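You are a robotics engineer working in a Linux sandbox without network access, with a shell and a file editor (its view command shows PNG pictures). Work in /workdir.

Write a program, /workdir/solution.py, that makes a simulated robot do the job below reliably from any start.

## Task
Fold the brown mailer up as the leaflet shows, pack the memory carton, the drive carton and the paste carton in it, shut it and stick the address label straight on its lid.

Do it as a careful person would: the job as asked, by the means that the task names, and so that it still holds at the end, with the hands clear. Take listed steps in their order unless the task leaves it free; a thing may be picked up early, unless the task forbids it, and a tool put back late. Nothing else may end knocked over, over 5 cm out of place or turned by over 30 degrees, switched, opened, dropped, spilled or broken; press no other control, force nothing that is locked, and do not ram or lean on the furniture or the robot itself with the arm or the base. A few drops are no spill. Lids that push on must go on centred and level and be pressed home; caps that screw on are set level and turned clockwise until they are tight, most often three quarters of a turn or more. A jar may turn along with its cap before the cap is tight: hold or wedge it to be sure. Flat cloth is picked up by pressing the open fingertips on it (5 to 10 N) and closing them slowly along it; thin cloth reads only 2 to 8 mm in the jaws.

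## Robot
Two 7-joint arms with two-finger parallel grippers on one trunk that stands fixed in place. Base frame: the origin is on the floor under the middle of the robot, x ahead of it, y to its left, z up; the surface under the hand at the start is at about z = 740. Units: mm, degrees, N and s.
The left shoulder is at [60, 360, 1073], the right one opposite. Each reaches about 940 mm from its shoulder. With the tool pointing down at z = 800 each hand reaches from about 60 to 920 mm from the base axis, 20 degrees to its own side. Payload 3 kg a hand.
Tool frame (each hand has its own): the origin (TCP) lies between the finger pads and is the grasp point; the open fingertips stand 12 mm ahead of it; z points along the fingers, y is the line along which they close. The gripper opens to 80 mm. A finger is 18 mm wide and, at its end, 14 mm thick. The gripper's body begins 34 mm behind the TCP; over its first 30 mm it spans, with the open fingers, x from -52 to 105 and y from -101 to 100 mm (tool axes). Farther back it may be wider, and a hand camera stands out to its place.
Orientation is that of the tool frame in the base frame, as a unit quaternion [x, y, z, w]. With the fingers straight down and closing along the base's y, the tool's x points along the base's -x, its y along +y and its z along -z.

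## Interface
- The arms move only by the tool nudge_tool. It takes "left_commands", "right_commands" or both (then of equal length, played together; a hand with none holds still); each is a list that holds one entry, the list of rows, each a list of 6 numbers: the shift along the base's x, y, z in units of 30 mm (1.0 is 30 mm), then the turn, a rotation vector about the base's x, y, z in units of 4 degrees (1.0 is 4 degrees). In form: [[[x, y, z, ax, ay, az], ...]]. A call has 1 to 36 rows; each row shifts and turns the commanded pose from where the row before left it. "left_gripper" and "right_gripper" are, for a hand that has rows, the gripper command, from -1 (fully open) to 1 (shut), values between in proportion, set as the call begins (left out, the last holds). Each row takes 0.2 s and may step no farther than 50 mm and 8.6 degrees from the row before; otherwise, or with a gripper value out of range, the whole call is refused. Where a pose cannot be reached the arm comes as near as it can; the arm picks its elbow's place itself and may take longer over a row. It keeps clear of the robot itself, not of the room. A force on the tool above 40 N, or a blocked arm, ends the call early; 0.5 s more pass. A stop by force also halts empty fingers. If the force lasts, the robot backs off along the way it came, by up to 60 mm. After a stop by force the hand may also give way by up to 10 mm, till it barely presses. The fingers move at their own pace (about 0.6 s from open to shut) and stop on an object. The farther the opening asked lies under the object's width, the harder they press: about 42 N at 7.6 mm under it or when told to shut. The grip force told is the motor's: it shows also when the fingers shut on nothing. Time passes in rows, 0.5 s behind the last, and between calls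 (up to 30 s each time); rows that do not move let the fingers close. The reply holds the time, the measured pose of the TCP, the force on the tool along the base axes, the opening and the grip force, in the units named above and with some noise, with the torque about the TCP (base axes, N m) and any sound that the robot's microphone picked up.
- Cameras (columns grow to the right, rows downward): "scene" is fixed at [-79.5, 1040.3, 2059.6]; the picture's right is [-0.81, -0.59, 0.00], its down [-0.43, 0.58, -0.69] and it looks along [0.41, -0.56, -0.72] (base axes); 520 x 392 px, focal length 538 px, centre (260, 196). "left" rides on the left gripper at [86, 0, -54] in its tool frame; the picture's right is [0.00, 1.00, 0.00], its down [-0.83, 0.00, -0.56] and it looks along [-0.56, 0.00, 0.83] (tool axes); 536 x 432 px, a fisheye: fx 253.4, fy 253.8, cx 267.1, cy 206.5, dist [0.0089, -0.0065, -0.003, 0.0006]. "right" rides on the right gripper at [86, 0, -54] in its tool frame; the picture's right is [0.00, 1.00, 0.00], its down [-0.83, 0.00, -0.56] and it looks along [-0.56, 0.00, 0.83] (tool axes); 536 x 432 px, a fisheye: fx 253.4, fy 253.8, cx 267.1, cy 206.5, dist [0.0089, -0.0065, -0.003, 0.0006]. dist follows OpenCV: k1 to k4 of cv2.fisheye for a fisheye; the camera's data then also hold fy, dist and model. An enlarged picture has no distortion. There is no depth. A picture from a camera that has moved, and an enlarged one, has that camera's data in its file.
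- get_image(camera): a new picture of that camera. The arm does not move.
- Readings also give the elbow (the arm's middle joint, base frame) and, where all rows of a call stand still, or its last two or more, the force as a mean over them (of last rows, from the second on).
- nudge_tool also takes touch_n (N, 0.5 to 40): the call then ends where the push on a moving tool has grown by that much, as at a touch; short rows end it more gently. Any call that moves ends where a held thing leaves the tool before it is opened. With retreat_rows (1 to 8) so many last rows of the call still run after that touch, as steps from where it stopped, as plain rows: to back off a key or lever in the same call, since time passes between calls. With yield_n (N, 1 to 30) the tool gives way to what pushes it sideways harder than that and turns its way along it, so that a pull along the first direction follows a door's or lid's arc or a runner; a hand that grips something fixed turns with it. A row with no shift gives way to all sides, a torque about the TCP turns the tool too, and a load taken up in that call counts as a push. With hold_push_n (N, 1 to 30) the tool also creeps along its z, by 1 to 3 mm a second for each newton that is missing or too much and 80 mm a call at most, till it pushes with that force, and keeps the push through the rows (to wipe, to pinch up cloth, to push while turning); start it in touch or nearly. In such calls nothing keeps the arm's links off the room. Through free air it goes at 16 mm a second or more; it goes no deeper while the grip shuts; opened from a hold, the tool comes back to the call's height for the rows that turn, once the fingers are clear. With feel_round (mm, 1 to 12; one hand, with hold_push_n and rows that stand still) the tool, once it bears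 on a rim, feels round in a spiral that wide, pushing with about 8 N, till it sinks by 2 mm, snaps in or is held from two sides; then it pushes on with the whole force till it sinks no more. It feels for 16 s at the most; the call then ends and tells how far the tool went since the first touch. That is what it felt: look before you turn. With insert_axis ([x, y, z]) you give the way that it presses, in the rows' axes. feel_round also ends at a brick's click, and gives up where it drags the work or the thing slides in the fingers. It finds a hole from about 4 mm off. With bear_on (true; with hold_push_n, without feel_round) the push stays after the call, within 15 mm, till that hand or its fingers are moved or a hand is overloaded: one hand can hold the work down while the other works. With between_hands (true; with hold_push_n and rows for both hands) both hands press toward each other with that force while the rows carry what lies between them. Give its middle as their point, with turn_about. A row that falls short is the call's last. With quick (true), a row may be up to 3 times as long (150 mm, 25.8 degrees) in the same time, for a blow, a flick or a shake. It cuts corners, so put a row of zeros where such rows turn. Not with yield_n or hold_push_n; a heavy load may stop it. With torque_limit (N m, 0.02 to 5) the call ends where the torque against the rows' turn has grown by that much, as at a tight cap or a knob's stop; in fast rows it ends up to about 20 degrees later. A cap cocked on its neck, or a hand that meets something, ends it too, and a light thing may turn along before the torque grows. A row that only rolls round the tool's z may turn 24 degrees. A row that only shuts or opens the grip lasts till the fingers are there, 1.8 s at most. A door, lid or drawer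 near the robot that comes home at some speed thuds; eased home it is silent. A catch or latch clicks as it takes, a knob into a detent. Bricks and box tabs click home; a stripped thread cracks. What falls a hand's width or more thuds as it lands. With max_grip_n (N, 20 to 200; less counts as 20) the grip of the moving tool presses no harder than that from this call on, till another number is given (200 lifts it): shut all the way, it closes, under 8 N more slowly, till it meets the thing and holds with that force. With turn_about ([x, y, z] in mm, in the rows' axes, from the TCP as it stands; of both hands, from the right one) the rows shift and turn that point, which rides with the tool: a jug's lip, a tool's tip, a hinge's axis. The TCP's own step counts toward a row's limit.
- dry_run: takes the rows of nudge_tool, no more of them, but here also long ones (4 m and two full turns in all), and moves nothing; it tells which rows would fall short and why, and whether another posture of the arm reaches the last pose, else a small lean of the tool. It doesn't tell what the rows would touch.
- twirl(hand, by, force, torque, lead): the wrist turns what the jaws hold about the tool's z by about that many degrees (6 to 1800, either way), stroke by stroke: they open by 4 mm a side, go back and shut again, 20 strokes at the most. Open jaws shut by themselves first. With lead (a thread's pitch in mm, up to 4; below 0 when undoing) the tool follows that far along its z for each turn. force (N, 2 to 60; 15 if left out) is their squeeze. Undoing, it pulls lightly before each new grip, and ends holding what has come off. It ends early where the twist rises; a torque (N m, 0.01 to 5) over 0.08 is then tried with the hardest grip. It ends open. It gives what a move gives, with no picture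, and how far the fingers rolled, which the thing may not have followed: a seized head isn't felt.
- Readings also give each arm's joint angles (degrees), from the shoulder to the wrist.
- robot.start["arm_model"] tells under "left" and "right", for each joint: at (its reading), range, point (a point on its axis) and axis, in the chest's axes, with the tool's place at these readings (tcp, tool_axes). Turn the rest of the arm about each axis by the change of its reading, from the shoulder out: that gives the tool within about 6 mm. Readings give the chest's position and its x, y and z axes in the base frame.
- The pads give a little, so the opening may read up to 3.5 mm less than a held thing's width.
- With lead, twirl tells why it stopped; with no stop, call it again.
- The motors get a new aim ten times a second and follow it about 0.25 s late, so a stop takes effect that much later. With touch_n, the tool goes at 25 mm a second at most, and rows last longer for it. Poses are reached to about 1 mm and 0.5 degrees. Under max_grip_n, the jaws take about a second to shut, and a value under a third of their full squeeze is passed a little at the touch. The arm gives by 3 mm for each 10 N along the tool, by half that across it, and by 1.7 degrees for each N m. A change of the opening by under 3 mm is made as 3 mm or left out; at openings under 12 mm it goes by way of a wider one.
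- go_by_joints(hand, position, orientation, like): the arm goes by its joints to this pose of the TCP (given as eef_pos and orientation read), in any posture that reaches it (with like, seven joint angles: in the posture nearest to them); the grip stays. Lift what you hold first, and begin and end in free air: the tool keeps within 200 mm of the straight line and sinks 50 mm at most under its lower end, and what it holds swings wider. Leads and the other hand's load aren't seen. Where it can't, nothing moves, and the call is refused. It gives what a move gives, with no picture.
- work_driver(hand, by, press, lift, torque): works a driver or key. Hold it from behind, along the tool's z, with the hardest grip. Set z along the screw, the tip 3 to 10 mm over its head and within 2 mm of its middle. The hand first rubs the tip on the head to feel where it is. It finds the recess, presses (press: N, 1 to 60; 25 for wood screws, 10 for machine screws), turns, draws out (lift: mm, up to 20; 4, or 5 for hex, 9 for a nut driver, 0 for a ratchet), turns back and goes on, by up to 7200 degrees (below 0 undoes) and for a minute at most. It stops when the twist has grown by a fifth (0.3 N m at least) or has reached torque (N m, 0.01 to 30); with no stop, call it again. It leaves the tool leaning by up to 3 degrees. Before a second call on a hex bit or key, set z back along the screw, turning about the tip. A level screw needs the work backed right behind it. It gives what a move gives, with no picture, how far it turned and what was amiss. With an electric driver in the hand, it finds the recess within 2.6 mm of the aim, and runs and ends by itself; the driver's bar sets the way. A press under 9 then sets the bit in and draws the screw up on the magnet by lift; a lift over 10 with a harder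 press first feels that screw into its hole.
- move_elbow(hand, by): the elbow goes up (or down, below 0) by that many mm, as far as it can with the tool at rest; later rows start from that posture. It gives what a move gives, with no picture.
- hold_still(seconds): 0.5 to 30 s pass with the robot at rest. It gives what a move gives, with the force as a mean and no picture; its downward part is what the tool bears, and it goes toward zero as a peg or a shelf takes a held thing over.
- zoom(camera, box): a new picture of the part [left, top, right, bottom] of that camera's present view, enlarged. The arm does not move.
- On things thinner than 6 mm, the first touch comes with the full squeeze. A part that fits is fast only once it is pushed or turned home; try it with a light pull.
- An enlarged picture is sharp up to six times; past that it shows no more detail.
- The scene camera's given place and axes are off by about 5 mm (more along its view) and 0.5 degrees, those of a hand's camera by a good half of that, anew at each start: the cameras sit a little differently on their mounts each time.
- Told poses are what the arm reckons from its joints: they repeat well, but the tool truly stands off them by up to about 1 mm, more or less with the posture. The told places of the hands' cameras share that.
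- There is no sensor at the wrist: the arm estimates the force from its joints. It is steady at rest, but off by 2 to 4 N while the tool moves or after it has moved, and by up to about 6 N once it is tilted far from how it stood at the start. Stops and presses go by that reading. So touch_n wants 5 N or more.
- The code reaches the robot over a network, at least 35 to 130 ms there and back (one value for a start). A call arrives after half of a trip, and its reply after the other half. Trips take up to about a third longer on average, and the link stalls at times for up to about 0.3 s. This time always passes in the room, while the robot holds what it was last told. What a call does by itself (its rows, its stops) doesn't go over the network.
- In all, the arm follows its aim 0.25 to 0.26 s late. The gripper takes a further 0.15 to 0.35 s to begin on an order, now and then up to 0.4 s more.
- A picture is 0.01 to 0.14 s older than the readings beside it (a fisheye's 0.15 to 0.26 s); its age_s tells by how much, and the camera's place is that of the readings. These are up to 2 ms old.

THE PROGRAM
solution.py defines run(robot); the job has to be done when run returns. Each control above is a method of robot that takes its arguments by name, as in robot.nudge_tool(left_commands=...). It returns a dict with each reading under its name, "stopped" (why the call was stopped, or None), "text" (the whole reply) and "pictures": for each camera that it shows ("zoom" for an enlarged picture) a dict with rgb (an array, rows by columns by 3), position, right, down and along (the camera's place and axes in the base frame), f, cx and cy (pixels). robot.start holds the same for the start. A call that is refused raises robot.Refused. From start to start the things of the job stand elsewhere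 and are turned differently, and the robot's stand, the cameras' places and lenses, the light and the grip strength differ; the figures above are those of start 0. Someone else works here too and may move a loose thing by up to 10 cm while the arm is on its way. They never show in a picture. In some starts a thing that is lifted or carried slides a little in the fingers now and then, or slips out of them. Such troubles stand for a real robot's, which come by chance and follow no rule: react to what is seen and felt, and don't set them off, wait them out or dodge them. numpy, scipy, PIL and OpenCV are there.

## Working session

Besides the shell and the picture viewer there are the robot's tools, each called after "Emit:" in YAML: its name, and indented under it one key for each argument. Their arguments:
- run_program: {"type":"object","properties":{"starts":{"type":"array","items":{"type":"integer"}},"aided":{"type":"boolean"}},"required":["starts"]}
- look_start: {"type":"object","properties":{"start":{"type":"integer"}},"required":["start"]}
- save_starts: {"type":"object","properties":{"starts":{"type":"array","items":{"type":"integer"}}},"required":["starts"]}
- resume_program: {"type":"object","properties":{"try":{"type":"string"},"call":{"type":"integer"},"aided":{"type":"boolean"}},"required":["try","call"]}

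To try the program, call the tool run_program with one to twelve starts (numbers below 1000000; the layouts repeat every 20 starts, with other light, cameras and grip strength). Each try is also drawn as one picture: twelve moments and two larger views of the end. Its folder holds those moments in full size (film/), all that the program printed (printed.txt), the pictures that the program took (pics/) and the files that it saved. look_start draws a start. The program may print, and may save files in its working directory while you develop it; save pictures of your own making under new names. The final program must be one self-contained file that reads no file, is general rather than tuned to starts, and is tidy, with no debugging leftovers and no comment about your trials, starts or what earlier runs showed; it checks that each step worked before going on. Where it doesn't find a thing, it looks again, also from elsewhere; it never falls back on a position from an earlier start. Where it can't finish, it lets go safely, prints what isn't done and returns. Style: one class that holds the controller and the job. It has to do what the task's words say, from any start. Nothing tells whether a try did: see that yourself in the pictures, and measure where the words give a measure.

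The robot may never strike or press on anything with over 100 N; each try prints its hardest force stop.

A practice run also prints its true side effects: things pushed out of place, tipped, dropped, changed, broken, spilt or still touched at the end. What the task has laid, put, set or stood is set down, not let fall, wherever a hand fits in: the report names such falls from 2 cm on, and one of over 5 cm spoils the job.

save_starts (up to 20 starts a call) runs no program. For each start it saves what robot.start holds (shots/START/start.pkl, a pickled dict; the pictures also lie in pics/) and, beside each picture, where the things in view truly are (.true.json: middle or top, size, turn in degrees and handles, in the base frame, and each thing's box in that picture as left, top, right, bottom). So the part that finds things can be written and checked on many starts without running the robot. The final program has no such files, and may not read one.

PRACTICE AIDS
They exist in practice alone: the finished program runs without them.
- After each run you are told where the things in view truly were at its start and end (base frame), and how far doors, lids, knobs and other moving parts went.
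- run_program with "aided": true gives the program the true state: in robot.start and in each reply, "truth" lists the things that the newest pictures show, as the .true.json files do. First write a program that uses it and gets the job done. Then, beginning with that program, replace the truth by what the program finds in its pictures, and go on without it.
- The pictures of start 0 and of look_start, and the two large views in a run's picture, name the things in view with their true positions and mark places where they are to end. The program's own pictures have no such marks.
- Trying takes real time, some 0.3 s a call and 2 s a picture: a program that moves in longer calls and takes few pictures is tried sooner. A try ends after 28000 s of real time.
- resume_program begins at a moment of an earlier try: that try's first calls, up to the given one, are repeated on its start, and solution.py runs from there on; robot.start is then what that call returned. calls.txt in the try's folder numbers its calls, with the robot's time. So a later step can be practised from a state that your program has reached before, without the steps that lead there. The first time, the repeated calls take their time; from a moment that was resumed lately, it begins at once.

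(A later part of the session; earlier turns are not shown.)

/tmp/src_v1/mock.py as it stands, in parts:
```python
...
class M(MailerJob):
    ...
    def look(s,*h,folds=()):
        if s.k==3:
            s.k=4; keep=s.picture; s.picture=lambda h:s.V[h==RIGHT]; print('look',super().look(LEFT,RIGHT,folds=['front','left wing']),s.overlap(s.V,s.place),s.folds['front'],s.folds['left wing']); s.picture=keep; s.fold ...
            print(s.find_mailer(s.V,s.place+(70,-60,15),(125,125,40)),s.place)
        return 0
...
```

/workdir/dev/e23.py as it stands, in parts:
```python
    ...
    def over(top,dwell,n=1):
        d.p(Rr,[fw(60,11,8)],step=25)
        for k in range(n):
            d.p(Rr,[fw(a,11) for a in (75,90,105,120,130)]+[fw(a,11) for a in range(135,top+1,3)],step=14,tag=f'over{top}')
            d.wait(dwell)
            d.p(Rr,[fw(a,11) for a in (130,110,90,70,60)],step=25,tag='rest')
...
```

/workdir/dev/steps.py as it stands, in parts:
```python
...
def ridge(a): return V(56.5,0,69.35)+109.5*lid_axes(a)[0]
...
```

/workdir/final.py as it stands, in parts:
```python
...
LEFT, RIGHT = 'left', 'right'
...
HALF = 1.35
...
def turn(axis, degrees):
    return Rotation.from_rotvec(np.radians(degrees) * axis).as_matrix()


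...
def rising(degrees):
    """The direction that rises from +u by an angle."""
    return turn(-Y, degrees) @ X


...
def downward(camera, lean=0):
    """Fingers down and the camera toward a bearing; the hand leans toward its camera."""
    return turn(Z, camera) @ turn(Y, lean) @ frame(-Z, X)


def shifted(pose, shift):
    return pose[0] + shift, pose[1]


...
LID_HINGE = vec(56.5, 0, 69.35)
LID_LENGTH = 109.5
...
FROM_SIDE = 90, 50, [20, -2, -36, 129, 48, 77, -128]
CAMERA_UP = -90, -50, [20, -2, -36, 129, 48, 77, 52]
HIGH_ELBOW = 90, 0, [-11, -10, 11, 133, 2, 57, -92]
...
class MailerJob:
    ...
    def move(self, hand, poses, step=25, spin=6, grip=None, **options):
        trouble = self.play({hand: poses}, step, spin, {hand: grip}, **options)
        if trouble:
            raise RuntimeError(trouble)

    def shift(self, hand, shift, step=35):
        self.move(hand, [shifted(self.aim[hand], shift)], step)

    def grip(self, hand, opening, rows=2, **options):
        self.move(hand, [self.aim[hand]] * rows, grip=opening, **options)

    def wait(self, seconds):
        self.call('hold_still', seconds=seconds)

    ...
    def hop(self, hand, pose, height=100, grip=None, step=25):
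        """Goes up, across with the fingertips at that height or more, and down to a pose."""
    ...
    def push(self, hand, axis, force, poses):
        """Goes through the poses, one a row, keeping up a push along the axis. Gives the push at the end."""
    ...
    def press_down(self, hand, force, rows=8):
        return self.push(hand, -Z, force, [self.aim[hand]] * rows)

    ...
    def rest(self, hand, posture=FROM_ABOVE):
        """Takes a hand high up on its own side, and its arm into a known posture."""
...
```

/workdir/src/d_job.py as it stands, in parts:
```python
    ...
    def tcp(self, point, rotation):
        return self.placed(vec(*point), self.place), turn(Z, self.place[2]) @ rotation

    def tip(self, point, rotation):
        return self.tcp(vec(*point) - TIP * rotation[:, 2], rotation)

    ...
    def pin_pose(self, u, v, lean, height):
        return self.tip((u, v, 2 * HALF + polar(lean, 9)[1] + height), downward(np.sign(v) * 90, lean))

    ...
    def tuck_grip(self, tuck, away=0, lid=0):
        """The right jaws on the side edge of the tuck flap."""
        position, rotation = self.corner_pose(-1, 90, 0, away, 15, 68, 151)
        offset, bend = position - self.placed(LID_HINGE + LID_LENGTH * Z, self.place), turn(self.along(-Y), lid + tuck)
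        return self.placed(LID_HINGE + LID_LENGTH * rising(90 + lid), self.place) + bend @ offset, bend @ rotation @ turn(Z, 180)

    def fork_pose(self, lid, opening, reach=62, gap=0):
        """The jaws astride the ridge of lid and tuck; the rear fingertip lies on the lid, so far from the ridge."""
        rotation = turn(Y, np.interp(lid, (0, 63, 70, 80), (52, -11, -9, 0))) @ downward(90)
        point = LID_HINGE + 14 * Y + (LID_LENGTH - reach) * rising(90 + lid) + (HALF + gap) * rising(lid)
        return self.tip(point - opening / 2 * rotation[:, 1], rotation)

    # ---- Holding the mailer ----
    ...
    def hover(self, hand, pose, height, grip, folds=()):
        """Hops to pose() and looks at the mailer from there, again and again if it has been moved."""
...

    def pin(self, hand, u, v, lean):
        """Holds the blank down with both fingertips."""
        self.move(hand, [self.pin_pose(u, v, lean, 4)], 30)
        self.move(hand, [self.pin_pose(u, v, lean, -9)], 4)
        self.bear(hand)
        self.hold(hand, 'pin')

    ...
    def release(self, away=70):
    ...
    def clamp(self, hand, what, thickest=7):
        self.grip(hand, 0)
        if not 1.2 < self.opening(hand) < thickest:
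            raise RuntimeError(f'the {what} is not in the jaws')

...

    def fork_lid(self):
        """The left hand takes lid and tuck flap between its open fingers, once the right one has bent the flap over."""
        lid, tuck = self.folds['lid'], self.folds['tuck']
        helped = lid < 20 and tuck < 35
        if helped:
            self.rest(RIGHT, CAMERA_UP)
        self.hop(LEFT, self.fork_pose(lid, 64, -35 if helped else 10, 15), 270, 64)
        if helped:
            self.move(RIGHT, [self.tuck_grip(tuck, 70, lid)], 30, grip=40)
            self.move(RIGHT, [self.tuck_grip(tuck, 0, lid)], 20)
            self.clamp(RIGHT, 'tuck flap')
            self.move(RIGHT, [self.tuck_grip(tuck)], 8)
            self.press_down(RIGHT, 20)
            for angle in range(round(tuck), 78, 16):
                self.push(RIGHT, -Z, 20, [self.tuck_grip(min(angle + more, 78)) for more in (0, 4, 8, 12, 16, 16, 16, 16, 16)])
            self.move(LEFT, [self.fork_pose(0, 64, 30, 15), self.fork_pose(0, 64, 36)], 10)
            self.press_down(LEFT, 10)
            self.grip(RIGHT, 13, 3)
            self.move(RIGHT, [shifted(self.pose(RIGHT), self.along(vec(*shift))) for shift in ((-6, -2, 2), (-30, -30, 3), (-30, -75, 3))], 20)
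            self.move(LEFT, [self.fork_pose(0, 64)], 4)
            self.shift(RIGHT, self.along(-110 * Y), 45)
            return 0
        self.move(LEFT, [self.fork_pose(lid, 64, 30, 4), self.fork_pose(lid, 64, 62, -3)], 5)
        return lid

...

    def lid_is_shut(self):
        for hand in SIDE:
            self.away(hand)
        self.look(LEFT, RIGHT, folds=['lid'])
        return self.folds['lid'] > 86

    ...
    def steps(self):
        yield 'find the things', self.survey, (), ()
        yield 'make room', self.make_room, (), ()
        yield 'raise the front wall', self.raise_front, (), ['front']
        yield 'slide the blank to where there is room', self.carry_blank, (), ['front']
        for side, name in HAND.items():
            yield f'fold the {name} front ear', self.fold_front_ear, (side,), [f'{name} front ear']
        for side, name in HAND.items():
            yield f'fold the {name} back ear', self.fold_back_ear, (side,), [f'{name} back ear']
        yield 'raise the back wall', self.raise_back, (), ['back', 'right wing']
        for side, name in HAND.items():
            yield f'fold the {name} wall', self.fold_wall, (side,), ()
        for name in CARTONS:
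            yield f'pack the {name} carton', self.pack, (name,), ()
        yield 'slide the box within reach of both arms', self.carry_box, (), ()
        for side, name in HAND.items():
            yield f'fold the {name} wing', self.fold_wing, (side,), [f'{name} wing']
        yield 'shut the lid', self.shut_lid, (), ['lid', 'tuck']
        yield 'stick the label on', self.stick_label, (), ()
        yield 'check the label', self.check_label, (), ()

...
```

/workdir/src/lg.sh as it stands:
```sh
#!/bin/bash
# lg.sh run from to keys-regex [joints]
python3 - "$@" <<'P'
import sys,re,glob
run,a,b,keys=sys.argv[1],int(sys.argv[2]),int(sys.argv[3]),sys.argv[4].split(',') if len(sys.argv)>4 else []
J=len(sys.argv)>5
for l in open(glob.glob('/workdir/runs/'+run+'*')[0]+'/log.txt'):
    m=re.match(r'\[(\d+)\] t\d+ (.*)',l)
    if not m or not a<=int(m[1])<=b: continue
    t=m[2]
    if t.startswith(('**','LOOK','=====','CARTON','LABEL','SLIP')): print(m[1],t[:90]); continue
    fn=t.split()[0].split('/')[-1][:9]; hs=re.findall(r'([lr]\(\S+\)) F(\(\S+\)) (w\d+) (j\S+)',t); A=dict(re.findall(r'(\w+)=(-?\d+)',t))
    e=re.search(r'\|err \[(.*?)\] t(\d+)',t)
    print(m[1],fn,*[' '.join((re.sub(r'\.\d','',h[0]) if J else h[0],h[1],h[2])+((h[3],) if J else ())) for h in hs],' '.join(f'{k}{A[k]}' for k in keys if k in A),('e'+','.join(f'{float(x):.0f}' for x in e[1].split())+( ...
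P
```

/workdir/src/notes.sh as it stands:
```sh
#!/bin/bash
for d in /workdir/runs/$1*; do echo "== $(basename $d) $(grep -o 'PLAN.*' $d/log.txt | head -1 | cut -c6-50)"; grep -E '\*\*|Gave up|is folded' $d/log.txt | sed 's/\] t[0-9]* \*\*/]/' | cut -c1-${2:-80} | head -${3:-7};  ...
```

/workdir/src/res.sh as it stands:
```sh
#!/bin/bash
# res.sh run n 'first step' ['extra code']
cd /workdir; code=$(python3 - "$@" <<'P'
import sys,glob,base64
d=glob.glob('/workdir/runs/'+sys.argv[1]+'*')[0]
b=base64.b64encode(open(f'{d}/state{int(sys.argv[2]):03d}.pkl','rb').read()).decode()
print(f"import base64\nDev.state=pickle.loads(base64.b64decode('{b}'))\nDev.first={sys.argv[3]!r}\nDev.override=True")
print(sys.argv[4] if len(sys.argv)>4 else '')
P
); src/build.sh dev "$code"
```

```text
truly, parts that move: brown mailer right inner wall turns from 90 (shut) to 0 (open) degrees: 0 at the start, 0 to 137.4 on the way, 94 at the end; brown mailer left lid wing turns from 90 (shut) to 0 (open) degrees: 0 at the start, -1 to 160.8 on the way, 89.7 at the end; brown mailer right wall top turns from 90 (shut) to 0 (open) degrees: 0 at the start, -0.1 to 88.4 on the way, 85.4 at the end; brown mailer tuck flap turns from 90 (shut) to 0 (open) degrees: -0 at the start, -0.3 to 40.8 on the way, 20.8 at the end; brown mailer lid turns from 90 (shut) to 0 (open) degrees: -0 at the start, -2.9 to 91.5 on the way, 55.6 at the end; brown mailer right outer wall turns from 90 (shut) to 0 (open) degrees: -0 at the start, -0 to 90.5 on the way, 89.6 at the end; brown mailer right back ear turns from 90 (shut) to 0 (open) degrees: 0 at the start, -0.1 to 148.5 on the way, 89.5 at the end; brown mailer left back ear turns from 90 (shut) to 0 (open) degrees: 0 at the start, -0.1 to 150.3 on the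 way, 89.5 at the end
583 calls, 13 notes

start 191: the program ran to its end; ended at 921 s after 572 calls; force stops 0; side effects: none; picture: runs/090_start191/film.png
truly, at the start (base frame, mm): brown mailer middle [428.0, 93.0, 741.0], turned -80.0 degrees; memory carton middle [384.0, -212.0, 748.0], turned 17.0 degrees; brown mailer inside top [431.0, 93.0, 743.0], turned -80.0 degrees; drive carton middle [577.0, -257.0, 748.0], turned 14.0 degrees; paste carton middle [723.0, -181.0, 748.0], turned 47.0 degrees; address label middle [685.0, 341.0, 815.0], turned -119.0 degrees; brown mailer right inner wall middle [465.0, -110.0, 741.0], turned to 0.0 degrees (shut 90.0, open 0.0); brown mailer right wall top middle [458.0, -74.0, 741.0], turned to 0.0 degrees (shut 90.0, open 0.0); brown mailer back wall middle [517.0, 109.0, 741.0], turned to -0.0 degrees (shut 90.0, open 0.0); brown mailer left back ear middle [493.0, 227.0, 741.0], turned to 0.0 degrees (shut 90.0, open 0.0); brown mailer left lid wing middle [584.0, 236.0, 741.0], turned to 0.0 degrees (shut 90.0, open 0.0); brown mailer lid middle [604.0, 125.0, 741.0], turned to -0.0 degrees (shut 90.0, open 0.0); brown mailer right outer wall middle [452.0, -38.0, 741.0], turned to -0.0 degrees (shut 90.0, open 0.0); brown mailer right back ear middle [537.0, -9.0, 741.0], turned to 0.0 degrees (shut 90.0, open 0.0); brown mailer left outer wall middle [403.0, 223.0, 741.0], turned to -0.0 degrees (shut 90.0, open 0.0); brown mailer left wall top middle [397.0, 260.0, 741.0], turned to 0.0 degrees (shut 90.0, open 0.0)
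truly, at the end (base frame, mm): address label middle [500.0, -10.0, 809.0], turned -84.0 degrees; brown mailer left wall top middle [489.0, 105.0, 810.0], turned to 87.2 degrees (shut 90.0, open 0.0); brown mailer right wall top middle [507.0, -85.0, 810.0], turned to 84.7 degrees (shut 90.0, open 0.0); brown mailer left outer wall middle [488.0, 108.0, 776.0], turned to 89.6 degrees (shut 90.0, open 0.0); brown mailer right outer wall middle [508.0, -88.0, 776.0], turned to 89.6 degrees (shut 90.0, open 0.0); brown mailer left inner wall middle [489.0, 101.0, 776.0], turned to 92.1 degrees (shut 90.0, open 0.0); brown mailer right inner wall middle [507.0, -81.0, 777.0], turned to 94.6 degrees (shut 90.0, open 0.0); brown mailer lid middle [499.0, 10.0, 807.0], turned to 91.5 degrees (shut 90.0, open 0.0); brown mailer front wall middle [442.0, 4.0, 775.0], turned to 89.4 degrees (shut 90.0, open 0.0); label feeder middle [721.0, 321.0, 777.0], turned -120.0 degrees; blue memory module middle [622.0, 505.0, 753.0], turned -90.0 degrees; card rest middle [682.0, 552.0, 745.0], turned -90.0 degrees
truly, parts that move: brown mailer right inner wall turns from 90 (shut) to 0 (open) degrees: 0 at the start, -0.1 to 137.1 on the way, 94.6 at the end; brown mailer right wall top turns from 90 (shut) to 0 (open) degrees: 0 at the start, -0.1 to 88.1 on the way, 84.7 at the end; brown mailer back wall turns from 90 (shut) to 0 (open) degrees: -0 at the start, -0 to 91.1 on the way, 90.9 at the end; brown mailer left back ear turns from 90 (shut) to 0 (open) degrees: 0 at the start, 0 to 148.6 on the way, 89.5 at the end; brown mailer left lid wing turns from 90 (shut) to 0 (open) degrees: 0 at the start, -1.4 to 157.8 on the way, 89.1 at the end; brown mailer lid turns from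 90 (shut) to 0 (open) degrees: -0 at the start, -2.8 to 91.5 on the way, 91.5 at the end; brown mailer right outer wall turns from 90 (shut) to 0 (open) degrees: -0 at the start, -0 to 90.5 on the way, 89.6 at the end; brown mailer right back ear turns from 90 (shut) to 0 (open) degrees: 0 at the start, -0.1 to 149.8 on the way, 89.5 at the end
572 calls, 5 notes

start 192: the program ran to its end; ended at 914 s after 562 calls; force stops 1, the hardest at 40 N; side effects: none; picture: runs/090_start192/film.png
truly, at the start (base frame, mm): brown mailer middle [427.0, 105.0, 741.0], turned -89.0 degrees; memory carton middle [746.0, -101.0, 748.0], turned 152.0 degrees; brown mailer inside top [431.0, 105.0, 743.0], turned -89.0 degrees; drive carton middle [558.0, -110.0, 748.0], turned 0.0 degrees; paste carton middle [341.0, -124.0, 748.0], turned -93.0 degrees; address label middle [652.0, 345.0, 815.0], turned -95.0 degrees; brown mailer left back ear middle [513.0, 227.0, 741.0], turned to 0.0 degrees (shut 90.0, open 0.0); brown mailer left outer wall middle [423.0, 237.0, 741.0], turned to -0.0 degrees (shut 90.0, open 0.0); brown mailer left wall top middle [422.0, 275.0, 741.0], turned to 0.0 degrees (shut 90.0, open 0.0); brown mailer back wall middle [517.0, 107.0, 741.0], turned to -0.0 degrees (shut 90.0, open 0.0); brown mailer left lid wing middle [603.0, 222.0, 741.0], turned to 0.0 degrees (shut 90.0, open 0.0); brown mailer left inner wall middle [421.0, 311.0, 741.0], turned to 0.0 degrees (shut 90.0, open 0.0); brown mailer left front ear middle [334.0, 223.0, 741.0], turned to -0.0 degrees (shut 90.0, open 0.0); brown mailer lid middle [606.0, 110.0, 741.0], turned to -0.0 degrees (shut 90.0, open 0.0); brown mailer right inner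 wall middle [432.0, -102.0, 741.0], turned to 0.0 degrees (shut 90.0, open 0.0); brown mailer front wall middle [336.0, 103.0, 741.0], turned to 0.0 degrees (shut 90.0, open 0.0)
truly, at the end (base frame, mm): brown mailer middle [591.0, 8.0, 741.0], turned -77.0 degrees; memory carton middle [591.0, 58.0, 751.0], turned 11.0 degrees; drive carton middle [605.0, -35.0, 751.0], turned 13.0 degrees; paste carton middle [599.0, 8.0, 751.0], turned -167.0 degrees; address label middle [652.0, 345.0, 815.0], turned -95.0 degrees; label feeder middle [692.0, 341.0, 777.0], turned -95.0 degrees; brown mailer left lid wing middle [570.0, 93.0, 830.0], turned to 88.7 degrees (shut 90.0, open 0.0); brown mailer left wall top middle [570.0, 101.0, 810.0], turned to 88.4 degrees (shut 90.0, open 0.0); brown mailer right lid wing middle [609.0, -77.0, 830.0], turned to 88.5 degrees (shut 90.0, open 0.0); blue memory module middle [622.0, 555.0, 753.0], turned -90.0 degrees; brown mailer right wall top middle [612.0, -84.0, 810.0], turned to 85.6 degrees (shut 90.0, open 0.0); brown mailer left outer wall middle [570.0, 105.0, 776.0], turned to 89.6 degrees (shut 90.0, open 0.0); brown mailer left inner wall middle [571.0, 98.0, 776.0], turned to 91.0 degrees (shut 90.0, open 0.0); brown mailer tuck flap middle [546.0, -2.0, 906.0], turned to 3.2 degrees (shut 90.0, open 0.0); brown mailer right front ear middle [582.0, -91.0, 774.0], turned to 89.5 degrees (shut 90.0, open 0.0); brown mailer right outer wall middle [613.0, -88.0, 776.0], turned to 89.6 degrees (shut 90.0, open 0.0)
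truly, parts that move: brown mailer left back ear turns from 90 (shut) to 0 (open) degrees: 0 at the start, 0 to 149 on the way, 89.5 at the end; brown mailer left outer wall turns from 90 (shut) to 0 (open) degrees: -0 at the start, -0.4 to 90.5 on the way, 89.6 at the end; brown mailer left wall top turns from 90 (shut) to 0 (open) degrees: 0 at the start, -0.5 to 90.4 on the way, 88.4 at the end; brown mailer back wall turns from 90 (shut) to 0 (open) degrees: -0 at the start, -0 to 91.1 on the way, 91.1 at the end; brown mailer left lid wing turns from 90 (shut) to 0 (open) degrees: 0 at the start, -0.8 to 158.7 on the way, 88.7 at the end; brown mailer left inner wall turns from 90 (shut) to 0 (open) degrees: 0 at the start, 0 to 130 on the way, 91 at the end; brown mailer left front ear turns from 90 (shut) to 0 (open) degrees: -0 at the start, -20.2 to 154.1 on the way, 89.5 at the end; brown mailer lid turns from 90 (shut) to 0 (open) degrees: -0 at the start, -2 to 75.1 on the way, 44.4 at the end
562 calls, 10 notes

start 195: the program ran to its end; ended at 996 s after 628 calls; force stops 1, the hardest at 40 N; side effects: none; picture: runs/090_start195/film.png
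truly, at the start (base frame, mm): brown mailer middle [480.0, 71.0, 741.0], turned -92.0 degrees; memory carton middle [440.0, -234.0, 748.0], turned -49.0 degrees; brown mailer inside top [484.0, 71.0, 743.0], turned -92.0 degrees; drive carton middle [635.0, -231.0, 748.0], turned -8.0 degrees; paste carton middle [648.0, -135.0, 748.0], turned -16.0 degrees; address label middle [633.0, 307.0, 815.0], turned -69.0 degrees; brown mailer right inner wall middle [474.0, -136.0, 741.0], turned to 0.0 degrees (shut 90.0, open 0.0); brown mailer right wall top middle [475.0, -99.0, 741.0], turned to 0.0 degrees (shut 90.0, open 0.0); brown mailer right outer wall middle [476.0, -62.0, 741.0], turned to -0.0 degrees (shut 90.0, open 0.0); brown mailer right back ear middle [566.0, -52.0, 741.0], turned to 0.0 degrees (shut 90.0, open 0.0); brown mailer left outer wall middle [484.0, 203.0, 741.0], turned to -0.0 degrees (shut 90.0, open 0.0); brown mailer left wall top middle [485.0, 241.0, 741.0], turned to 0.0 degrees (shut 90.0, open 0.0); brown mailer right front ear middle [388.0, -47.0, 741.0], turned to -0.0 degrees (shut 90.0, open 0.0); brown mailer left inner wall middle [486.0, 277.0, 741.0], turned to 0.0 degrees (shut 90.0, open 0.0); brown mailer left back ear middle [573.0, 188.0, 741.0], turned to 0.0 degrees (shut 90.0, open 0.0); brown mailer left front ear middle [395.0, 193.0, 741.0], turned to -0.0 degrees (shut 90.0, open 0.0)
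truly, at the end (base frame, mm): brown mailer middle [582.0, -10.0, 741.0], turned -85.0 degrees; memory carton middle [591.0, 35.0, 751.0], turned -175.0 degrees; drive carton middle [591.0, -56.0, 751.0], turned 5.0 degrees; paste carton middle [591.0, -10.0, 751.0], turned 5.0 degrees; address label middle [633.0, 307.0, 815.0], turned -69.0 degrees; label feeder middle [671.0, 321.0, 777.0], turned -69.0 degrees; blue memory module middle [622.0, 505.0, 753.0], turned -90.0 degrees; brown mailer right lid wing middle [587.0, -98.0, 827.0], turned to 88.3 degrees (shut 90.0, open 0.0); brown mailer right wall top middle [590.0, -105.0, 810.0], turned to 86.0 degrees (shut 90.0, open 0.0); red wireless card middle [679.0, 512.0, 753.0], turned -90.0 degrees; brown mailer left lid wing middle [573.0, 77.0, 827.0], turned to 88.3 degrees (shut 90.0, open 0.0); brown mailer left wall top middle [575.0, 85.0, 810.0], turned to 88.2 degrees (shut 90.0, open 0.0); brown mailer right outer wall middle [590.0, -108.0, 776.0], turned to 89.6 degrees (shut 90.0, open 0.0); brown mailer tuck flap middle [532.0, -14.0, 901.0], turned to 2.5 degrees (shut 90.0, open 0.0); purple usb board middle [736.0, 494.0, 755.0], turned -90.0 degrees; brown mailer right inner wall middle [590.0, -101.0, 777.0], turned to 93.3 degrees (shut 90.0, open 0.0)
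truly, parts that move: brown mailer right inner wall turns from 90 (shut) to 0 (open) degrees: 0 at the start, 0 to 137.4 on the way, 93.3 at the end; brown mailer right wall top turns from 90 (shut) to 0 (open) degrees: 0 at the start, -1.4 to 90.9 on the way, 86 at the end; brown mailer right outer wall turns from 90 (shut) to 0 (open) degrees: -0 at the start, -0 to 90.5 on the way, 89.6 at the end; brown mailer right back ear turns from 90 (shut) to 0 (open) degrees: 0 at the start, -0.1 to 149.5 on the way, 89.5 at the end; brown mailer left outer wall turns from 90 (shut) to 0 (open) degrees: -0 at the start, -0.7 to 90.5 on the way, 89.6 at the end; brown mailer left wall top turns from 90 (shut) to 0 (open) degrees: 0 at the start, -0.4 to 98 on the way, 88.2 at the end; brown mailer right front ear turns from 90 (shut) to 0 (open) degrees: -0 at the start, -44 to 154.5 on the way, 89.5 at the end; brown mailer left inner wall turns from 90 (shut) to 0 (open) degrees: 0 at the start, -0.1 to 110 on the way, 91.2 at the end
628 calls, 12 notes

start 196: the program ran to its end; ended at 849 s after 522 calls; force stops 0; side effects: none; picture: runs/090_start196/film.png
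truly, at the start (base frame, mm): brown mailer middle [463.0, 51.0, 741.0], turned -79.0 degrees; memory carton middle [415.0, -177.0, 748.0], turned 100.0 degrees; brown mailer inside top [467.0, 52.0, 743.0], turned -79.0 degrees; drive carton middle [813.0, -157.0, 748.0], turned -129.0 degrees; paste carton middle [641.0, -157.0, 748.0], turned -15.0 degrees; address label middle [669.0, 344.0, 815.0], turned -53.0 degrees; brown mailer left back ear middle [528.0, 186.0, 741.0], turned to 0.0 degrees (shut 90.0, open 0.0); brown mailer left lid wing middle [618.0, 195.0, 741.0], turned to 0.0 degrees (shut 90.0, open 0.0); brown mailer left wall top middle [431.0, 218.0, 741.0], turned to 0.0 degrees (shut 90.0, open 0.0); brown mailer left outer wall middle [438.0, 181.0, 741.0], turned to -0.0 degrees (shut 90.0, open 0.0); brown mailer left inner wall middle [424.0, 254.0, 741.0], turned to 0.0 degrees (shut 90.0, open 0.0); brown mailer back wall middle [552.0, 68.0, 741.0], turned to -0.0 degrees (shut 90.0, open 0.0); brown mailer lid middle [639.0, 85.0, 741.0], turned to -0.0 degrees (shut 90.0, open 0.0); label feeder middle [701.0, 369.0, 777.0], turned -53.0 degrees; brown mailer left front ear middle [353.0, 152.0, 741.0], turned to -0.0 degrees (shut 90.0, open 0.0); brown mailer right inner wall middle [503.0, -152.0, 741.0], turned to 0.0 degrees (shut 90.0, open 0.0)
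truly, at the end (base frame, mm): memory carton middle [578.0, 62.0, 751.0], turned 14.0 degrees; paste carton middle [586.0, 15.0, 751.0], turned 15.0 degrees; address label middle [669.0, 344.0, 815.0], turned -53.0 degrees; label feeder middle [701.0, 369.0, 777.0], turned -53.0 degrees; brown mailer left lid wing middle [555.0, 99.0, 831.0], turned to 88.7 degrees (shut 90.0, open 0.0); brown mailer left wall top middle [554.0, 107.0, 810.0], turned to 86.0 degrees (shut 90.0, open 0.0); brown mailer right lid wing middle [598.0, -71.0, 831.0], turned to 88.2 degrees (shut 90.0, open 0.0); brown mailer left outer wall middle [553.0, 110.0, 776.0], turned to 89.6 degrees (shut 90.0, open 0.0); brown mailer left inner wall middle [555.0, 103.0, 777.0], turned to 93.3 degrees (shut 90.0, open 0.0); brown mailer right wall top middle [601.0, -77.0, 810.0], turned to 89.4 degrees (shut 90.0, open 0.0); blue memory module middle [672.0, 555.0, 753.0], turned -90.0 degrees; brown mailer tuck flap middle [534.0, 4.0, 908.0], turned to 5.4 degrees (shut 90.0, open 0.0); brown mailer right outer wall middle [602.0, -81.0, 776.0], turned to 89.6 degrees (shut 90.0, open 0.0); brown mailer lid middle [594.0, 19.0, 849.0], turned to 43.3 degrees (shut 90.0, open 0.0); brown mailer right inner wall middle [600.0, -74.0, 776.0], turned to 90.0 degrees (shut 90.0, open 0.0); red wireless card middle [729.0, 562.0, 753.0], turned -90.0 degrees
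truly, parts that move: brown mailer left back ear turns from 90 (shut) to 0 (open) degrees: 0 at the start, -0.1 to 149 on the way, 89.5 at the end; brown mailer left lid wing turns from 90 (shut) to 0 (open) degrees: 0 at the start, -1.4 to 159.3 on the way, 88.7 at the end; brown mailer left wall top turns from 90 (shut) to 0 (open) degrees: 0 at the start, -0.6 to 88.6 on the way, 86 at the end; brown mailer left outer wall turns from 90 (shut) to 0 (open) degrees: -0 at the start, -2.8 to 90.4 on the way, 89.6 at the end; brown mailer left inner wall turns from 90 (shut) to 0 (open) degrees: 0 at the start, -0.1 to 136.7 on the way, 93.3 at the end; brown mailer back wall turns from 90 (shut) to 0 (open) degrees: -0 at the start, -0 to 91.1 on the way, 91.1 at the end; brown mailer lid turns from 90 (shut) to 0 (open) degrees: -0 at the start, -2.2 to 73 on the way, 43.3 at the end; brown mailer left front ear turns from 90 (shut) to 0 (open) degrees: -0 at the start, -17.8 to 154.8 on the way, 89.5 at the end
522 calls, 11 notes

start 197: the program ran to its end; ended at 885 s after 557 calls; force stops 0; side effects: none; picture: runs/090_start197/film.png
truly, at the start (base frame, mm): brown mailer middle [495.0, -38.0, 741.0], turned -78.0 degrees; memory carton middle [369.0, -293.0, 748.0], turned -94.0 degrees; brown mailer inside top [499.0, -38.0, 743.0], turned -78.0 degrees; drive carton middle [476.0, -337.0, 748.0], turned -151.0 degrees; paste carton middle [663.0, -260.0, 748.0], turned 66.0 degrees; address label middle [676.0, 228.0, 815.0], turned -126.0 degrees; brown mailer right inner wall middle [538.0, -241.0, 741.0], turned to 0.0 degrees (shut 90.0, open 0.0); brown mailer right wall top middle [530.0, -205.0, 741.0], turned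 to 0.0 degrees (shut 90.0, open 0.0); brown mailer right front ear middle [433.0, -174.0, 741.0], turned to -0.0 degrees (shut 90.0, open 0.0); brown mailer right outer wall middle [522.0, -168.0, 741.0], turned to -0.0 degrees (shut 90.0, open 0.0); brown mailer left front ear middle [383.0, 61.0, 741.0], turned to -0.0 degrees (shut 90.0, open 0.0); brown mailer left outer wall middle [467.0, 91.0, 741.0], turned to -0.0 degrees (shut 90.0, open 0.0); brown mailer left wall top middle [460.0, 128.0, 741.0], turned to 0.0 degrees (shut 90.0, open 0.0); brown mailer front wall middle [407.0, -57.0, 741.0], turned to 0.0 degrees (shut 90.0, open 0.0); brown mailer right back ear middle [607.0, -137.0, 741.0], turned to 0.0 degrees (shut 90.0, open 0.0); brown mailer left inner wall middle [452.0, 164.0, 741.0], turned to 0.0 degrees (shut 90.0, open 0.0)
truly, at the end (base frame, mm): brown mailer middle [628.0, -20.0, 741.0], turned -82.0 degrees; memory carton middle [633.0, 29.0, 751.0], turned -172.0 degrees; paste carton middle [638.0, -24.0, 751.0], turned 8.0 degrees; address label middle [676.0, 228.0, 815.0], turned -126.0 degrees; blue memory module middle [622.0, 405.0, 753.0], turned -90.0 degrees; red wireless card middle [679.0, 412.0, 753.0], turned -90.0 degrees; blue memory module middle [622.0, 499.0, 753.0], turned -90.0 degrees; brown mailer right lid wing middle [637.0, -107.0, 828.0], turned to 88.7 degrees (shut 90.0, open 0.0); card rest middle [682.0, 452.0, 745.0], turned -90.0 degrees; purple usb board middle [736.0, 394.0, 755.0], turned -90.0 degrees; black storage card middle [679.0, 502.0, 753.0], turned -90.0 degrees; brown mailer right wall top middle [641.0, -114.0, 810.0], turned to 85.8 degrees (shut 90.0, open 0.0); label feeder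 middle [709.0, 204.0, 777.0], turned -126.0 degrees; brown mailer tuck flap middle [579.0, -26.0, 903.0], turned to 0.8 degrees (shut 90.0, open 0.0); yellow clock cell middle [736.0, 452.0, 753.0], turned -90.0 degrees; brown mailer right front ear middle [610.0, -118.0, 774.0], turned to 89.5 degrees (shut 90.0, open 0.0)
truly, parts that move: brown mailer right inner wall turns from 90 (shut) to 0 (open) degrees: 0 at the start, 0 to 137.1 on the way, 93.6 at the end; brown mailer right wall top turns from 90 (shut) to 0 (open) degrees: 0 at the start, 0 to 89 on the way, 85.8 at the end; brown mailer right front ear turns from 90 (shut) to 0 (open) degrees: -0 at the start, -38.2 to 154.4 on the way, 89.5 at the end; brown mailer right outer wall turns from 90 (shut) to 0 (open) degrees: -0 at the start, -0 to 90.5 on the way, 89.6 at the end; brown mailer left front ear turns from 90 (shut) to 0 (open) degrees: -0 at the start, -14.7 to 154.6 on the way, 89.5 at the end; brown mailer left outer wall turns from 90 (shut) to 0 (open) degrees: -0 at the start, -2.9 to 90.5 on the way, 89.6 at the end; brown mailer left wall top turns from 90 (shut) to 0 (open) degrees: 0 at the start, -0.5 to 89.9 on the way, 87.5 at the end; brown mailer front wall turns from 90 (shut) to 0 (open) degrees: 0 at the start, 0 to 151.5 on the way, 89.6 at the end
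557 calls, 14 notes

start 199: the program ran to its end; ended at 871 s after 560 calls; force stops 0; side effects: none; picture: runs/090_start199/film.png
truly, at the start (base frame, mm): brown mailer middle [566.0, 58.0, 741.0], turned -104.0 degrees; memory carton middle [468.0, -249.0, 748.0], turned 46.0 degrees; brown mailer inside top [570.0, 57.0, 743.0], turned -104.0 degrees; drive carton middle [658.0, -222.0, 748.0], turned -10.0 degrees; paste carton middle [816.0, -218.0, 748.0], turned 65.0 degrees; address label middle [757.0, 285.0, 815.0], turned -72.0 degrees; brown mailer left inner wall middle [615.0, 258.0, 741.0], turned to 0.0 degrees (shut 90.0, open 0.0); brown mailer left wall top middle [607.0, 223.0, 741.0], turned to 0.0 degrees (shut 90.0, open 0.0); brown mailer left outer wall middle [598.0, 186.0, 741.0], turned to -0.0 degrees (shut 90.0, open 0.0); brown mailer left front ear middle [508.0, 196.0, 741.0], turned to -0.0 degrees (shut 90.0, open 0.0); brown mailer right inner wall middle [517.0, -143.0, 741.0], turned to 0.0 degrees (shut 90.0, open 0.0); brown mailer left back ear middle [681.0, 153.0, 741.0], turned to 0.0 degrees (shut 90.0, open 0.0); label feeder middle [795.0, 297.0, 777.0], turned -72.0 degrees; brown mailer right wall top middle [526.0, -107.0, 741.0], turned to 0.0 degrees (shut 90.0, open 0.0); brown mailer right outer wall middle [535.0, -71.0, 741.0], turned to -0.0 degrees (shut 90.0, open 0.0); brown mailer right back ear middle [624.0, -80.0, 741.0], turned to 0.0 degrees (shut 90.0, open 0.0)
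truly, at the end (base frame, mm): address label middle [499.0, -12.0, 809.0], turned -83.0 degrees; brown mailer right wall top middle [508.0, -86.0, 810.0], turned to 88.8 degrees (shut 90.0, open 0.0); brown mailer left wall top middle [486.0, 103.0, 810.0], turned to 86.4 degrees (shut 90.0, open 0.0); brown mailer right outer wall middle [508.0, -89.0, 776.0], turned to 89.6 degrees (shut 90.0, open 0.0); brown mailer left outer wall middle [486.0, 107.0, 776.0], turned to 89.6 degrees (shut 90.0, open 0.0); brown mailer right inner wall middle [507.0, -82.0, 776.0], turned to 90.5 degrees (shut 90.0, open 0.0); brown mailer left inner wall middle [487.0, 100.0, 776.0], turned to 92.9 degrees (shut 90.0, open 0.0); brown mailer lid middle [498.0, 9.0, 807.0], turned to 91.5 degrees (shut 90.0, open 0.0); brown mailer front wall middle [441.0, 2.0, 775.0], turned to 89.4 degrees (shut 90.0, open 0.0); blue memory module middle [672.0, 455.0, 753.0], turned -90.0 degrees; label feeder middle [796.0, 297.0, 777.0], turned -72.0 degrees; red wireless card middle [729.0, 462.0, 753.0], turned -90.0 degrees; blue memory module middle [672.0, 549.0, 753.0], turned -90.0 degrees; card rest middle [732.0, 502.0, 745.0], turned -90.0 degrees; purple usb board middle [786.0, 444.0, 755.0], turned -90.0 degrees; black storage card middle [729.0, 552.0, 753.0], turned -90.0 degrees
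truly, parts that move: brown mailer left inner wall turns from 90 (shut) to 0 (open) degrees: 0 at the start, -0.1 to 136.1 on the way, 92.9 at the end; brown mailer left wall top turns from 90 (shut) to 0 (open) degrees: 0 at the start, -1.1 to 89.7 on the way, 86.4 at the end; brown mailer left outer wall turns from 90 (shut) to 0 (open) degrees: -0 at the start, -1.7 to 90.5 on the way, 89.6 at the end; brown mailer left front ear turns from 90 (shut) to 0 (open) degrees: -0 at the start, -21.2 to 154.1 on the way, 89.5 at the end; brown mailer right inner wall turns from 90 (shut) to 0 (open) degrees: 0 at the start, -0.1 to 99.1 on the way, 90.5 at the end; brown mailer left back ear turns from 90 (shut) to 0 (open) degrees: 0 at the start, -0.1 to 149.3 on the way, 89.5 at the end; brown mailer right wall top turns from 90 (shut) to 0 (open) degrees: 0 at the start, -0.1 to 99.6 on the way, 88.8 at the end; brown mailer right outer wall turns from 90 (shut) to 0 (open) degrees: -0 at the start, -0 to 90.4 on the way, 89.6 at the end
560 calls, 5 notes
```

```bash
cd /workdir; src/notes.sh 090 78 4; n=$(grep -m1 '===== shut the lid' runs/090_start196/log.txt | sed 's/^\[\([0-9]*\).*/\1/'); src/lg.sh 090_start196 $((n-6)) $((n+24)) L,TF,e | grep -v 'rest\|swing'
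```

```text
== 090_start180 [460.1 101.7   3.8] -> [470.  20.  -0.] {'mem
[77] STOP push row 4 (left hand): the force on the tool passed its limit at 40
[175] STOP push row 3 (right hand): the force on the tool passed its limit at 
[503] JUMP brown mailer [ 4.  0. 15.]
[504] JUMP brown mailer [12.  2. 13.]
== 090_start181 [388.3 140.4  -3.1] -> [440.  40.  -5.] {'mem
[212] STOP push row 3 (right hand): the force on the tool passed its limit at 
[544] JUMP brown mailer [ 9.  1. 21.]
[545] JUMP brown mailer [ 72.   7. -29.]
[551] JUMP brown mailer [-19. -13.  -1.]
== 090_start184 [517.4 129.   -4.3] -> [480.  40.  -0.] {'mem
[138] FOLD left back ear 108/85
[476] JUMP brown mailer [ 8.  1. 22.]
[477] JUMP brown mailer [ 75.   6. -28.]
[478] JUMP brown mailer [15.  2. -1.]
== 090_start185 [457.7   2.   23.2] -> [410. -10.  -0.] {'mem
[323] STOP push row 3 (right hand): the force on the tool passed its limit at 
[524] JUMP brown mailer [11.  0. 23.]
[525] JUMP brown mailer [ 76.   2. -32.]
[531] JUMP brown mailer [-44. -46.   0.]
== 090_start188 [ 344.  -108.9   -0.8] -> [420. -90.   5.] {'
[462] JUMP address label [ 7. 36.  0.]
[462] JUMP label feeder [ 6. 30.  0.]
[502] JUMP brown mailer [ 8.  1. 14.]
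[503] JUMP brown mailer [ 72.   7. -32.]
== 090_start190 [411.1  52.1  18.1] -> [440.  40.  -0.] {'mem
[397] JUMP paste carton [-25.  59.   0.]
[398] JUMP paste carton [-14.  33.   0.]
[399] FAIL pack the paste carton the paste carton is not in the jaws
[511] JUMP brown mailer [ 4.  1. 20.]
== 090_start191 [428.2  92.8  10.5] -> [490.  40.   0.] {} 0.
[486] FOLD lid 101/87
[505] JUMP address label [ 5. -2. 17.]
[506] JUMP address label [11. -6. 28.]
[507] JUMP address label [-13.   7.  69.]
== 090_start192 [427.4 104.3   1.5] -> [480.  70.  -0.] {'dri
[159] STOP push row 3 (right hand): the force on the tool passed its limit at 
[491] JUMP brown mailer [ 9.  1. 25.]
[492] JUMP brown mailer [ 74.   7. -32.]
[493] JUMP brown mailer [15.  1.  0.]
== 090_start195 [480.1  70.8  -1.5] -> [450.  30.   0.] {'mem
[23] JUMP memory carton [-58.  12.   0.]
[24] JUMP memory carton [-21.   4.   0.]
[25] FAIL move the memory carton aside the memory carton is not in the jaws
[360] FAIL fold the right wall the inner does not come up
== 090_start196 [463.5  51.7  11.1] -> [490.  50.   5.] {} 0.
[451] JUMP brown mailer [ 7.  1. 22.]
[452] JUMP brown mailer [ 73.   6. -28.]
[458] JUMP brown mailer [-17. -12.  -1.]
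[465] FOLD tuck 119/5
== 090_start197 [495.7 -38.8  11.8] -> [440. -30.   5.] {} 1.
[315] JUMP memory carton [52. 68.  0.]
[317] FAIL pack the memory carton the memory carton is not in the jaws
[486] JUMP brown mailer [10.  2. 23.]
[487] JUMP brown mailer [ 76.   7. -33.]
== 090_start199 [566.1  58.2 -13.6] -> [490.  70.   5.] {} 0.
[456] SHORT fork_lid/grip right hand out of reach, approached as far as the ar
[493] JUMP address label [14.  3.  8.]
[494] JUMP address label [ 5.  2. 34.]
[495] JUMP address label [-13.  -4.  70.]
434 fold_wing r(26.2,-196.0,139.0) (4,-1,1) w0  e-1,-1,0 
435 grip l(57.0,-34.5,229.7) (1,-1,0) w44  e-1,0,0 
436 release l(56.1,-34.5,299.4) (1,-2,-1) w44  e-1,0,0 
440 LOOK ('left', 'right') [0.91, 0.91] moved 3.9 err [ 1.5  2.5 -0.6] right wing 86/87
440 ===== shut the lid
443 hop l(57.2,14.7,282.7) (1,-3,-1) w64  e2,2,-1 
444 hop l(56.5,14.5,246.9) (2,1,-1) w64  e2,2,-1 
445 fork_lid r(50.1,-147.0,241.9) (3,-0,1) w40  e2,2,-1 
446 fork_lid r(51.0,-79.8,223.3) (3,-2,0) w40  e2,2,-1 
447 grip r(50.9,-79.8,223.4) (3,-2,1) w2 L2 e2,2,-1 
448 fork_lid r(56.4,-79.5,223.7) (3,-1,1) w2  e2,2,-1 
449 push r(57.6,-79.2,223.5) (2,-1,20) w2  e2,2,-1 
450 push r(44.6,-79.6,220.9) (1,-2,19) w2 L10 TF13 e0,2,-1 t6 
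451 ** JUMP brown mailer [ 7.  1. 22.]
451 push r(31.8,-79.4,201.6) (1,0,6) w2 L49 TF13 e-6,0,-1 t30 
452 ** JUMP brown mailer [ 73.   6. -28.]
452 push r(22.2,-78.7,171.3) (1,-0,4) w2 L49 e-80,-6,-1 
453 push r(16.2,-79.6,141.5) (4,-1,3) w2 L61 TF3 e-94,-6,-1 
454 push r(12.6,-79.6,109.0) (3,-1,3) w2 L73 TF4 e-104,-6,-1 
455 fork_lid l(48.5,14.9,175.4) (1,-1,-1) w64 L73 TF4 e-104,-6,-1 
456 push l(48.1,15.0,148.9) (-0,0,-1) w64 L73 TF4 e-104,-6,-1 
457 grip r(12.6,-79.5,109.1) (4,-2,1) w13 L71 TF5 e-104,-6,-1 
458 ** JUMP brown mailer [-17. -12.  -1.]
458 fork_lid r(-18.3,-154.4,112.6) (2,0,0) w13 L64 TF5 e-86,6,-3 
459 fork_lid l(47.7,13.6,149.4) (2,-2,-0) w64 L64 TF5 e-86,6,-3 
460 fork_lid r(-18.0,-264.6,112.2) (2,0,-0) w13 L64 TF5 e-86,6,-3 
463 tuck_in r(0.1,-230.4,169.9) (2,-0,-0) w80 L63 TF5 e-84,6,-3 
```

```bash
cd /workdir; cp src/d_job.py /tmp/d_job_090.py; python3 - <<'P'
s=open('/workdir/src/d_job.py').read()
a=s.index("    def fork_lid(self):"); b=s.index("    def lid_is_shut(self):")
s=s[:a]+'''    def pin_box(self):
        """The left fingertips come in from the side and hold the box down by the top of its wall."""
        def pose(out, up):
            return self.pin_pose(-36, 90 + out, 55, 68.3 + up)

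        self.rest(LEFT, FROM_SIDE)
        self.hover(LEFT, lambda: pose(110, 80), 150, 0)
        self.move(LEFT, [pose(40, 20)])
        self.pin(LEFT, -36, 90, 55, 68.3)

    def crease_tuck(self):
        """Stands the lid upright by its tuck flap, and bends the flap so far that it stays half way over."""
        lid, tuck = self.folds['lid'], self.folds['tuck']
        self.move(RIGHT, [self.tuck_grip(tuck, 70, lid)], 30, grip=40)
        self.move(RIGHT, [self.tuck_grip(tuck, 0, lid)], 20)
        self.clamp(RIGHT, 'tuck flap')
        if lid > 12:
            self.move(RIGHT, [self.tuck_grip(tuck, 0, angle) for angle in np.linspace(lid, -lid / 2, 12)], 12)
            self.wait(3)
        self.move(RIGHT, [self.tuck_grip(tuck)], 8)
        self.push(RIGHT, -Z, 12, [self.tuck_grip(angle) for angle in (*[tuck] * 4, *range(round(tuck), 86, 5), *[86] * 12)])
        self.clamp(RIGHT, 'tuck flap')
        self.move(RIGHT, [self.tuck_grip(angle) for angle in (78, 70, 62, 54)])
        self.folds.update(lid=4, tuck=52)
        self.grip(RIGHT, 30)
        self.move(RIGHT, [self.tuck_grip(54, 110)], 30)

    def look_at_lid(self, lid, tuck):
        """Looks from the left at the angles of lid and tuck flap, which should be as given."""
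        self.move(LEFT, [self.tcp((0, 230, 170), downward(90, 60))], 40, 8.5, 80)
        self.folds.update(lid=lid, tuck=tuck)
        return self.look(LEFT, folds=['lid', 'tuck'])

    def tuck_in(self):
        """Takes lid and tuck flap between the open fingers and swings them down, the flap drawn in past the front wall."""
        self.rest(RIGHT, CAMERA_UP)
        self.pin_box()
        self.crease_tuck()
        self.rest(RIGHT, HIGH_ELBOW)
        self.hop(RIGHT, self.fork_pose(4, 64, 0, 15), 270, 64)
        self.move(RIGHT, [self.fork_pose(4, 64, 10, 8), self.fork_pose(4, 64, 30, 3), self.fork_pose(4, 64, 62, -2)], 5)
        self.release(20)
        self.look_at_lid(6, 105)
        if self.folds['tuck'] < 84:
            self.shift(RIGHT, 90 * Z, 15)
            self.look_at_lid(self.folds['lid'], 50)
            raise RuntimeError('the tuck flap is not bent far enough')
        self.move(RIGHT, [self.fork_pose(4, 64)], 4)
        self.move(RIGHT, [self.fork_pose(angle, 64) for angle in np.linspace(4, 40, 6)], 10, 4)
        self.move(RIGHT, [self.fork_pose(42, 54)] * 3, grip=54)
        self.move(RIGHT, [self.fork_pose(angle, 54) for angle in np.linspace(42, 64, 5)], 8, 4)
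        self.move(RIGHT, [self.fork_pose(angle, 60) for angle in (65, 67, 69, 71)], grip=60)
        self.move(RIGHT, [self.fork_pose(72, 70), self.fork_pose(73, 80), self.fork_pose(74, 80)], grip=80)
        self.move(RIGHT, [self.fork_pose(angle, 80) for angle in (80, 85, 88)], 4)
        self.shift(RIGHT, 40 * Z, 25)
        self.folds.update(lid=80, tuck=98)
        self.look(LEFT, folds=['lid'])
        if self.folds['lid'] < 67:
            self.shift(RIGHT, 120 * Z)
            self.look_at_lid(50, 55)
            raise RuntimeError('the tuck flap is not in the box')

    def shut_lid(self):
        if self.folds['lid'] < 67:
            self.tuck_in()
        self.hop(RIGHT, self.tcp((-32, 0, 130), downward(-90)), 110, 0)
        self.move(RIGHT, [self.tcp((-32, 0, 88), downward(-90))], 8)
        self.press_down(RIGHT, 18, 15)
        self.move(RIGHT, [shifted(self.pose(RIGHT), 80 * Z)])
        self.folds.update(lid=91, tuck=88)
        if not self.lid_is_shut():
            raise RuntimeError('the lid is not shut')

'''+s[b:]
s=s.replace('''        """The jaws astride the ridge of lid and tuck; the rear fingertip lies on the lid, so far from the ridge."""
        rotation = turn(Y, np.interp(lid, (0, 63, 70, 80), (52, -11, -9, 0))) @ downward(90)
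        point = LID_HINGE + 14 * Y + (LID_LENGTH - reach) * rising(90 + lid) + (HALF + gap) * rising(lid)
        return self.tip(point - opening / 2 * rotation[:, 1], rotation)
''','''        """The right jaws astride the ridge of lid and tuck; the rear fingertip lies on the lid, so far from the ridge."""
        rotation = turn(Y, np.interp(lid, (0, 63, 70, 80), (52, -11, -9, 0))) @ downward(-90)
        point = LID_HINGE - 14 * Y + (LID_LENGTH - reach) * rising(90 + lid) + (HALF + gap) * rising(lid)
        return self.tip(point + opening / 2 * rotation[:, 1], rotation)
''')
s=s.replace('''    def pin(self, hand, u, v, lean):
        """Holds the blank down with both fingertips."""
        self.move(hand, [self.pin_pose(u, v, lean, 4)], 30)
        self.move(hand, [self.pin_pose(u, v, lean, -9)], 4)
''','''    def pin(self, hand, u, v, lean, level=0):
        """Holds the mailer down with both fingertips."""
        self.move(hand, [self.pin_pose(u, v, lean, level + 4)], 30)
        self.move(hand, [self.pin_pose(u, v, lean, level - 9)], 4)
''')
s=s.replace("yield 'shut the lid', self.shut_lid, (), ['lid', 'tuck']","yield 'shut the lid', self.shut_lid, (), ()")
open('/workdir/src/d_job.py','w').write(s)
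P
cat src/all.py; sed -n 1,44p src/mock.py; src/res.sh 082_start174 489 'shut the lid' "Dev.override=False; Dev.last='stick'"
```

```text
import sys; sys.path.insert(0,'/workdir/src')
from kin import *
import io, contextlib
W=pickle.load(open('/workdir/src/worlds.pkl','rb'))
for s in map(int,sys.argv[1:]):
    b=io.StringIO()
    with contextlib.redirect_stdout(b): S,j=record(world=dict(W[s]))
    t=f"{s} {np.round(W[s]['place'])}->{None if j.work_place is None else np.round(j.work_place[-1])}->{np.round(j.place)} parks {sum('aside' in x[0] and x[1].endswith('set_down') for x in S)//4} "+('' if 'folded, packed' in b.getvalue() else b.getvalue()[:60])
    for (h,seg,st),o in segments(S,[(480,40,0)]).items():
        if seg is None: continue
        u=''.join(f' {tag}{v[0]:.0f}' for tag,v,b in (('e',o['err'],o['err']>2.5),('r',o['rate'],o['rate']>33),('g',o['gap'],o['gap']<15)) if b[0])
        if u: t+=f"\n     {h[0]} {st[-20:]}{u} j{int(o['which'][0])}:{-o['lim'][0]:.0f} {o['where'][0][-18:]}"
    print(t,flush=True)
import sys; sys.path[:0]=['/workdir','/workdir/dev']
import final as F, numpy as np, pickle, layouts, data
from final import *
D,T=data.load('072_start'+sys.argv[1])
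class Rb:
    class Refused(Exception): pass
    start=pickle.load(open(f'/workdir/shots/{int(sys.argv[1])%20}/start.pkl','rb'))
    r=dict(start); n=0; t=0
    def out(s): s.n+=1; return {**s.r,'stopped':None,'text':'heard: click, click\n'}
    def nudge_tool(s,**a):
        for h in SIDE:
            if h+'_commands' in a:
                rows=a[h+'_commands'][0]; assert 0<len(rows)<=36; p=vec(*s.r[h+'_eef_pos']); R=Rotation.from_quat(s.r[h+'_orientation']); s.t+=.2*len(rows)+.7
                for w in rows:
                    w=np.array(w); assert np.linalg.norm(w[:3])*30<=50.01 and np.linalg.norm(w[3:])*4<=8.601
                    p=p+w[:3]*30; R=Rotation.from_rotvec(w[3:]*4,degrees=True)*R
                s.r[h+'_eef_pos']=p; s.r[h+'_orientation']=R.as_quat(); s.r[h+'_contact_force']=[0,0,0]
                if 'hold_push_n' in a: s.r[h+'_contact_force']=-np.array(a['insert_axis'])*9
                if h+'_gripper' in a: assert abs(a[h+'_gripper'])<=1; s.r[h+'_grip_width']=max(3,40*(1-a[h+'_gripper']))
                if a.get('max_grip_n')==20: s.r[h+'_grip_width']=s.w
        return s.out()
    def hold_still(s,seconds): return s.out()
    def go_by_joints(s,hand,position,orientation,like): s.r[hand+'_eef_pos']=position; s.r[hand+'_orientation']=orientation; return s.out()
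    def get_image(s,camera): return {**s.out(),'pictures':{camera:D['a_'+camera[0]][1]}}
class M(MailerJob):
    k=0
    def view_from(s,*a):
        super().view_from(*a); n='abc'[s.k]; s.k+=1; keep=s.reading; V=[]
        for h in SIDE: s.reading=D[n+'_'+h[0]][2]; V.append(s.develop(h,D[n+'_'+h[0]][1]))
        s.reading=keep; s.V=V; return V
    def look(s,*h,folds=()):
        if s.k==3:
            s.k=4; keep=s.picture; s.picture=lambda h:s.V[h==RIGHT]; print('look',super().look(LEFT,RIGHT,folds=['front','left wing']),s.overlap(s.V,s.place),s.folds['front'],s.folds['left wing']); s.picture=keep; s.folds['front']=s.folds['left wing']=0
            print(s.find_mailer(s.V,s.place+(70,-60,15),(125,125,40)),s.place)
        return 0
    def seek(s,h,find,p): return p
    def pick(s,n): s.robot.w=CARTONS[n][0][1]; super().pick(n)
    def packed(s,n,v): super().packed(n,v); return True
    def label_slip(s):
        try: super().label_slip()
        except RuntimeError: s.carried='label'
        return np.zeros(3)
    def plan(s): r=super().plan(); print(r[0][-1],r[1:],s.near_edge,s.right_edge); return r
r=Rb(); M(r).work(); print(r.n,r.t)
1649 ../final.py
```

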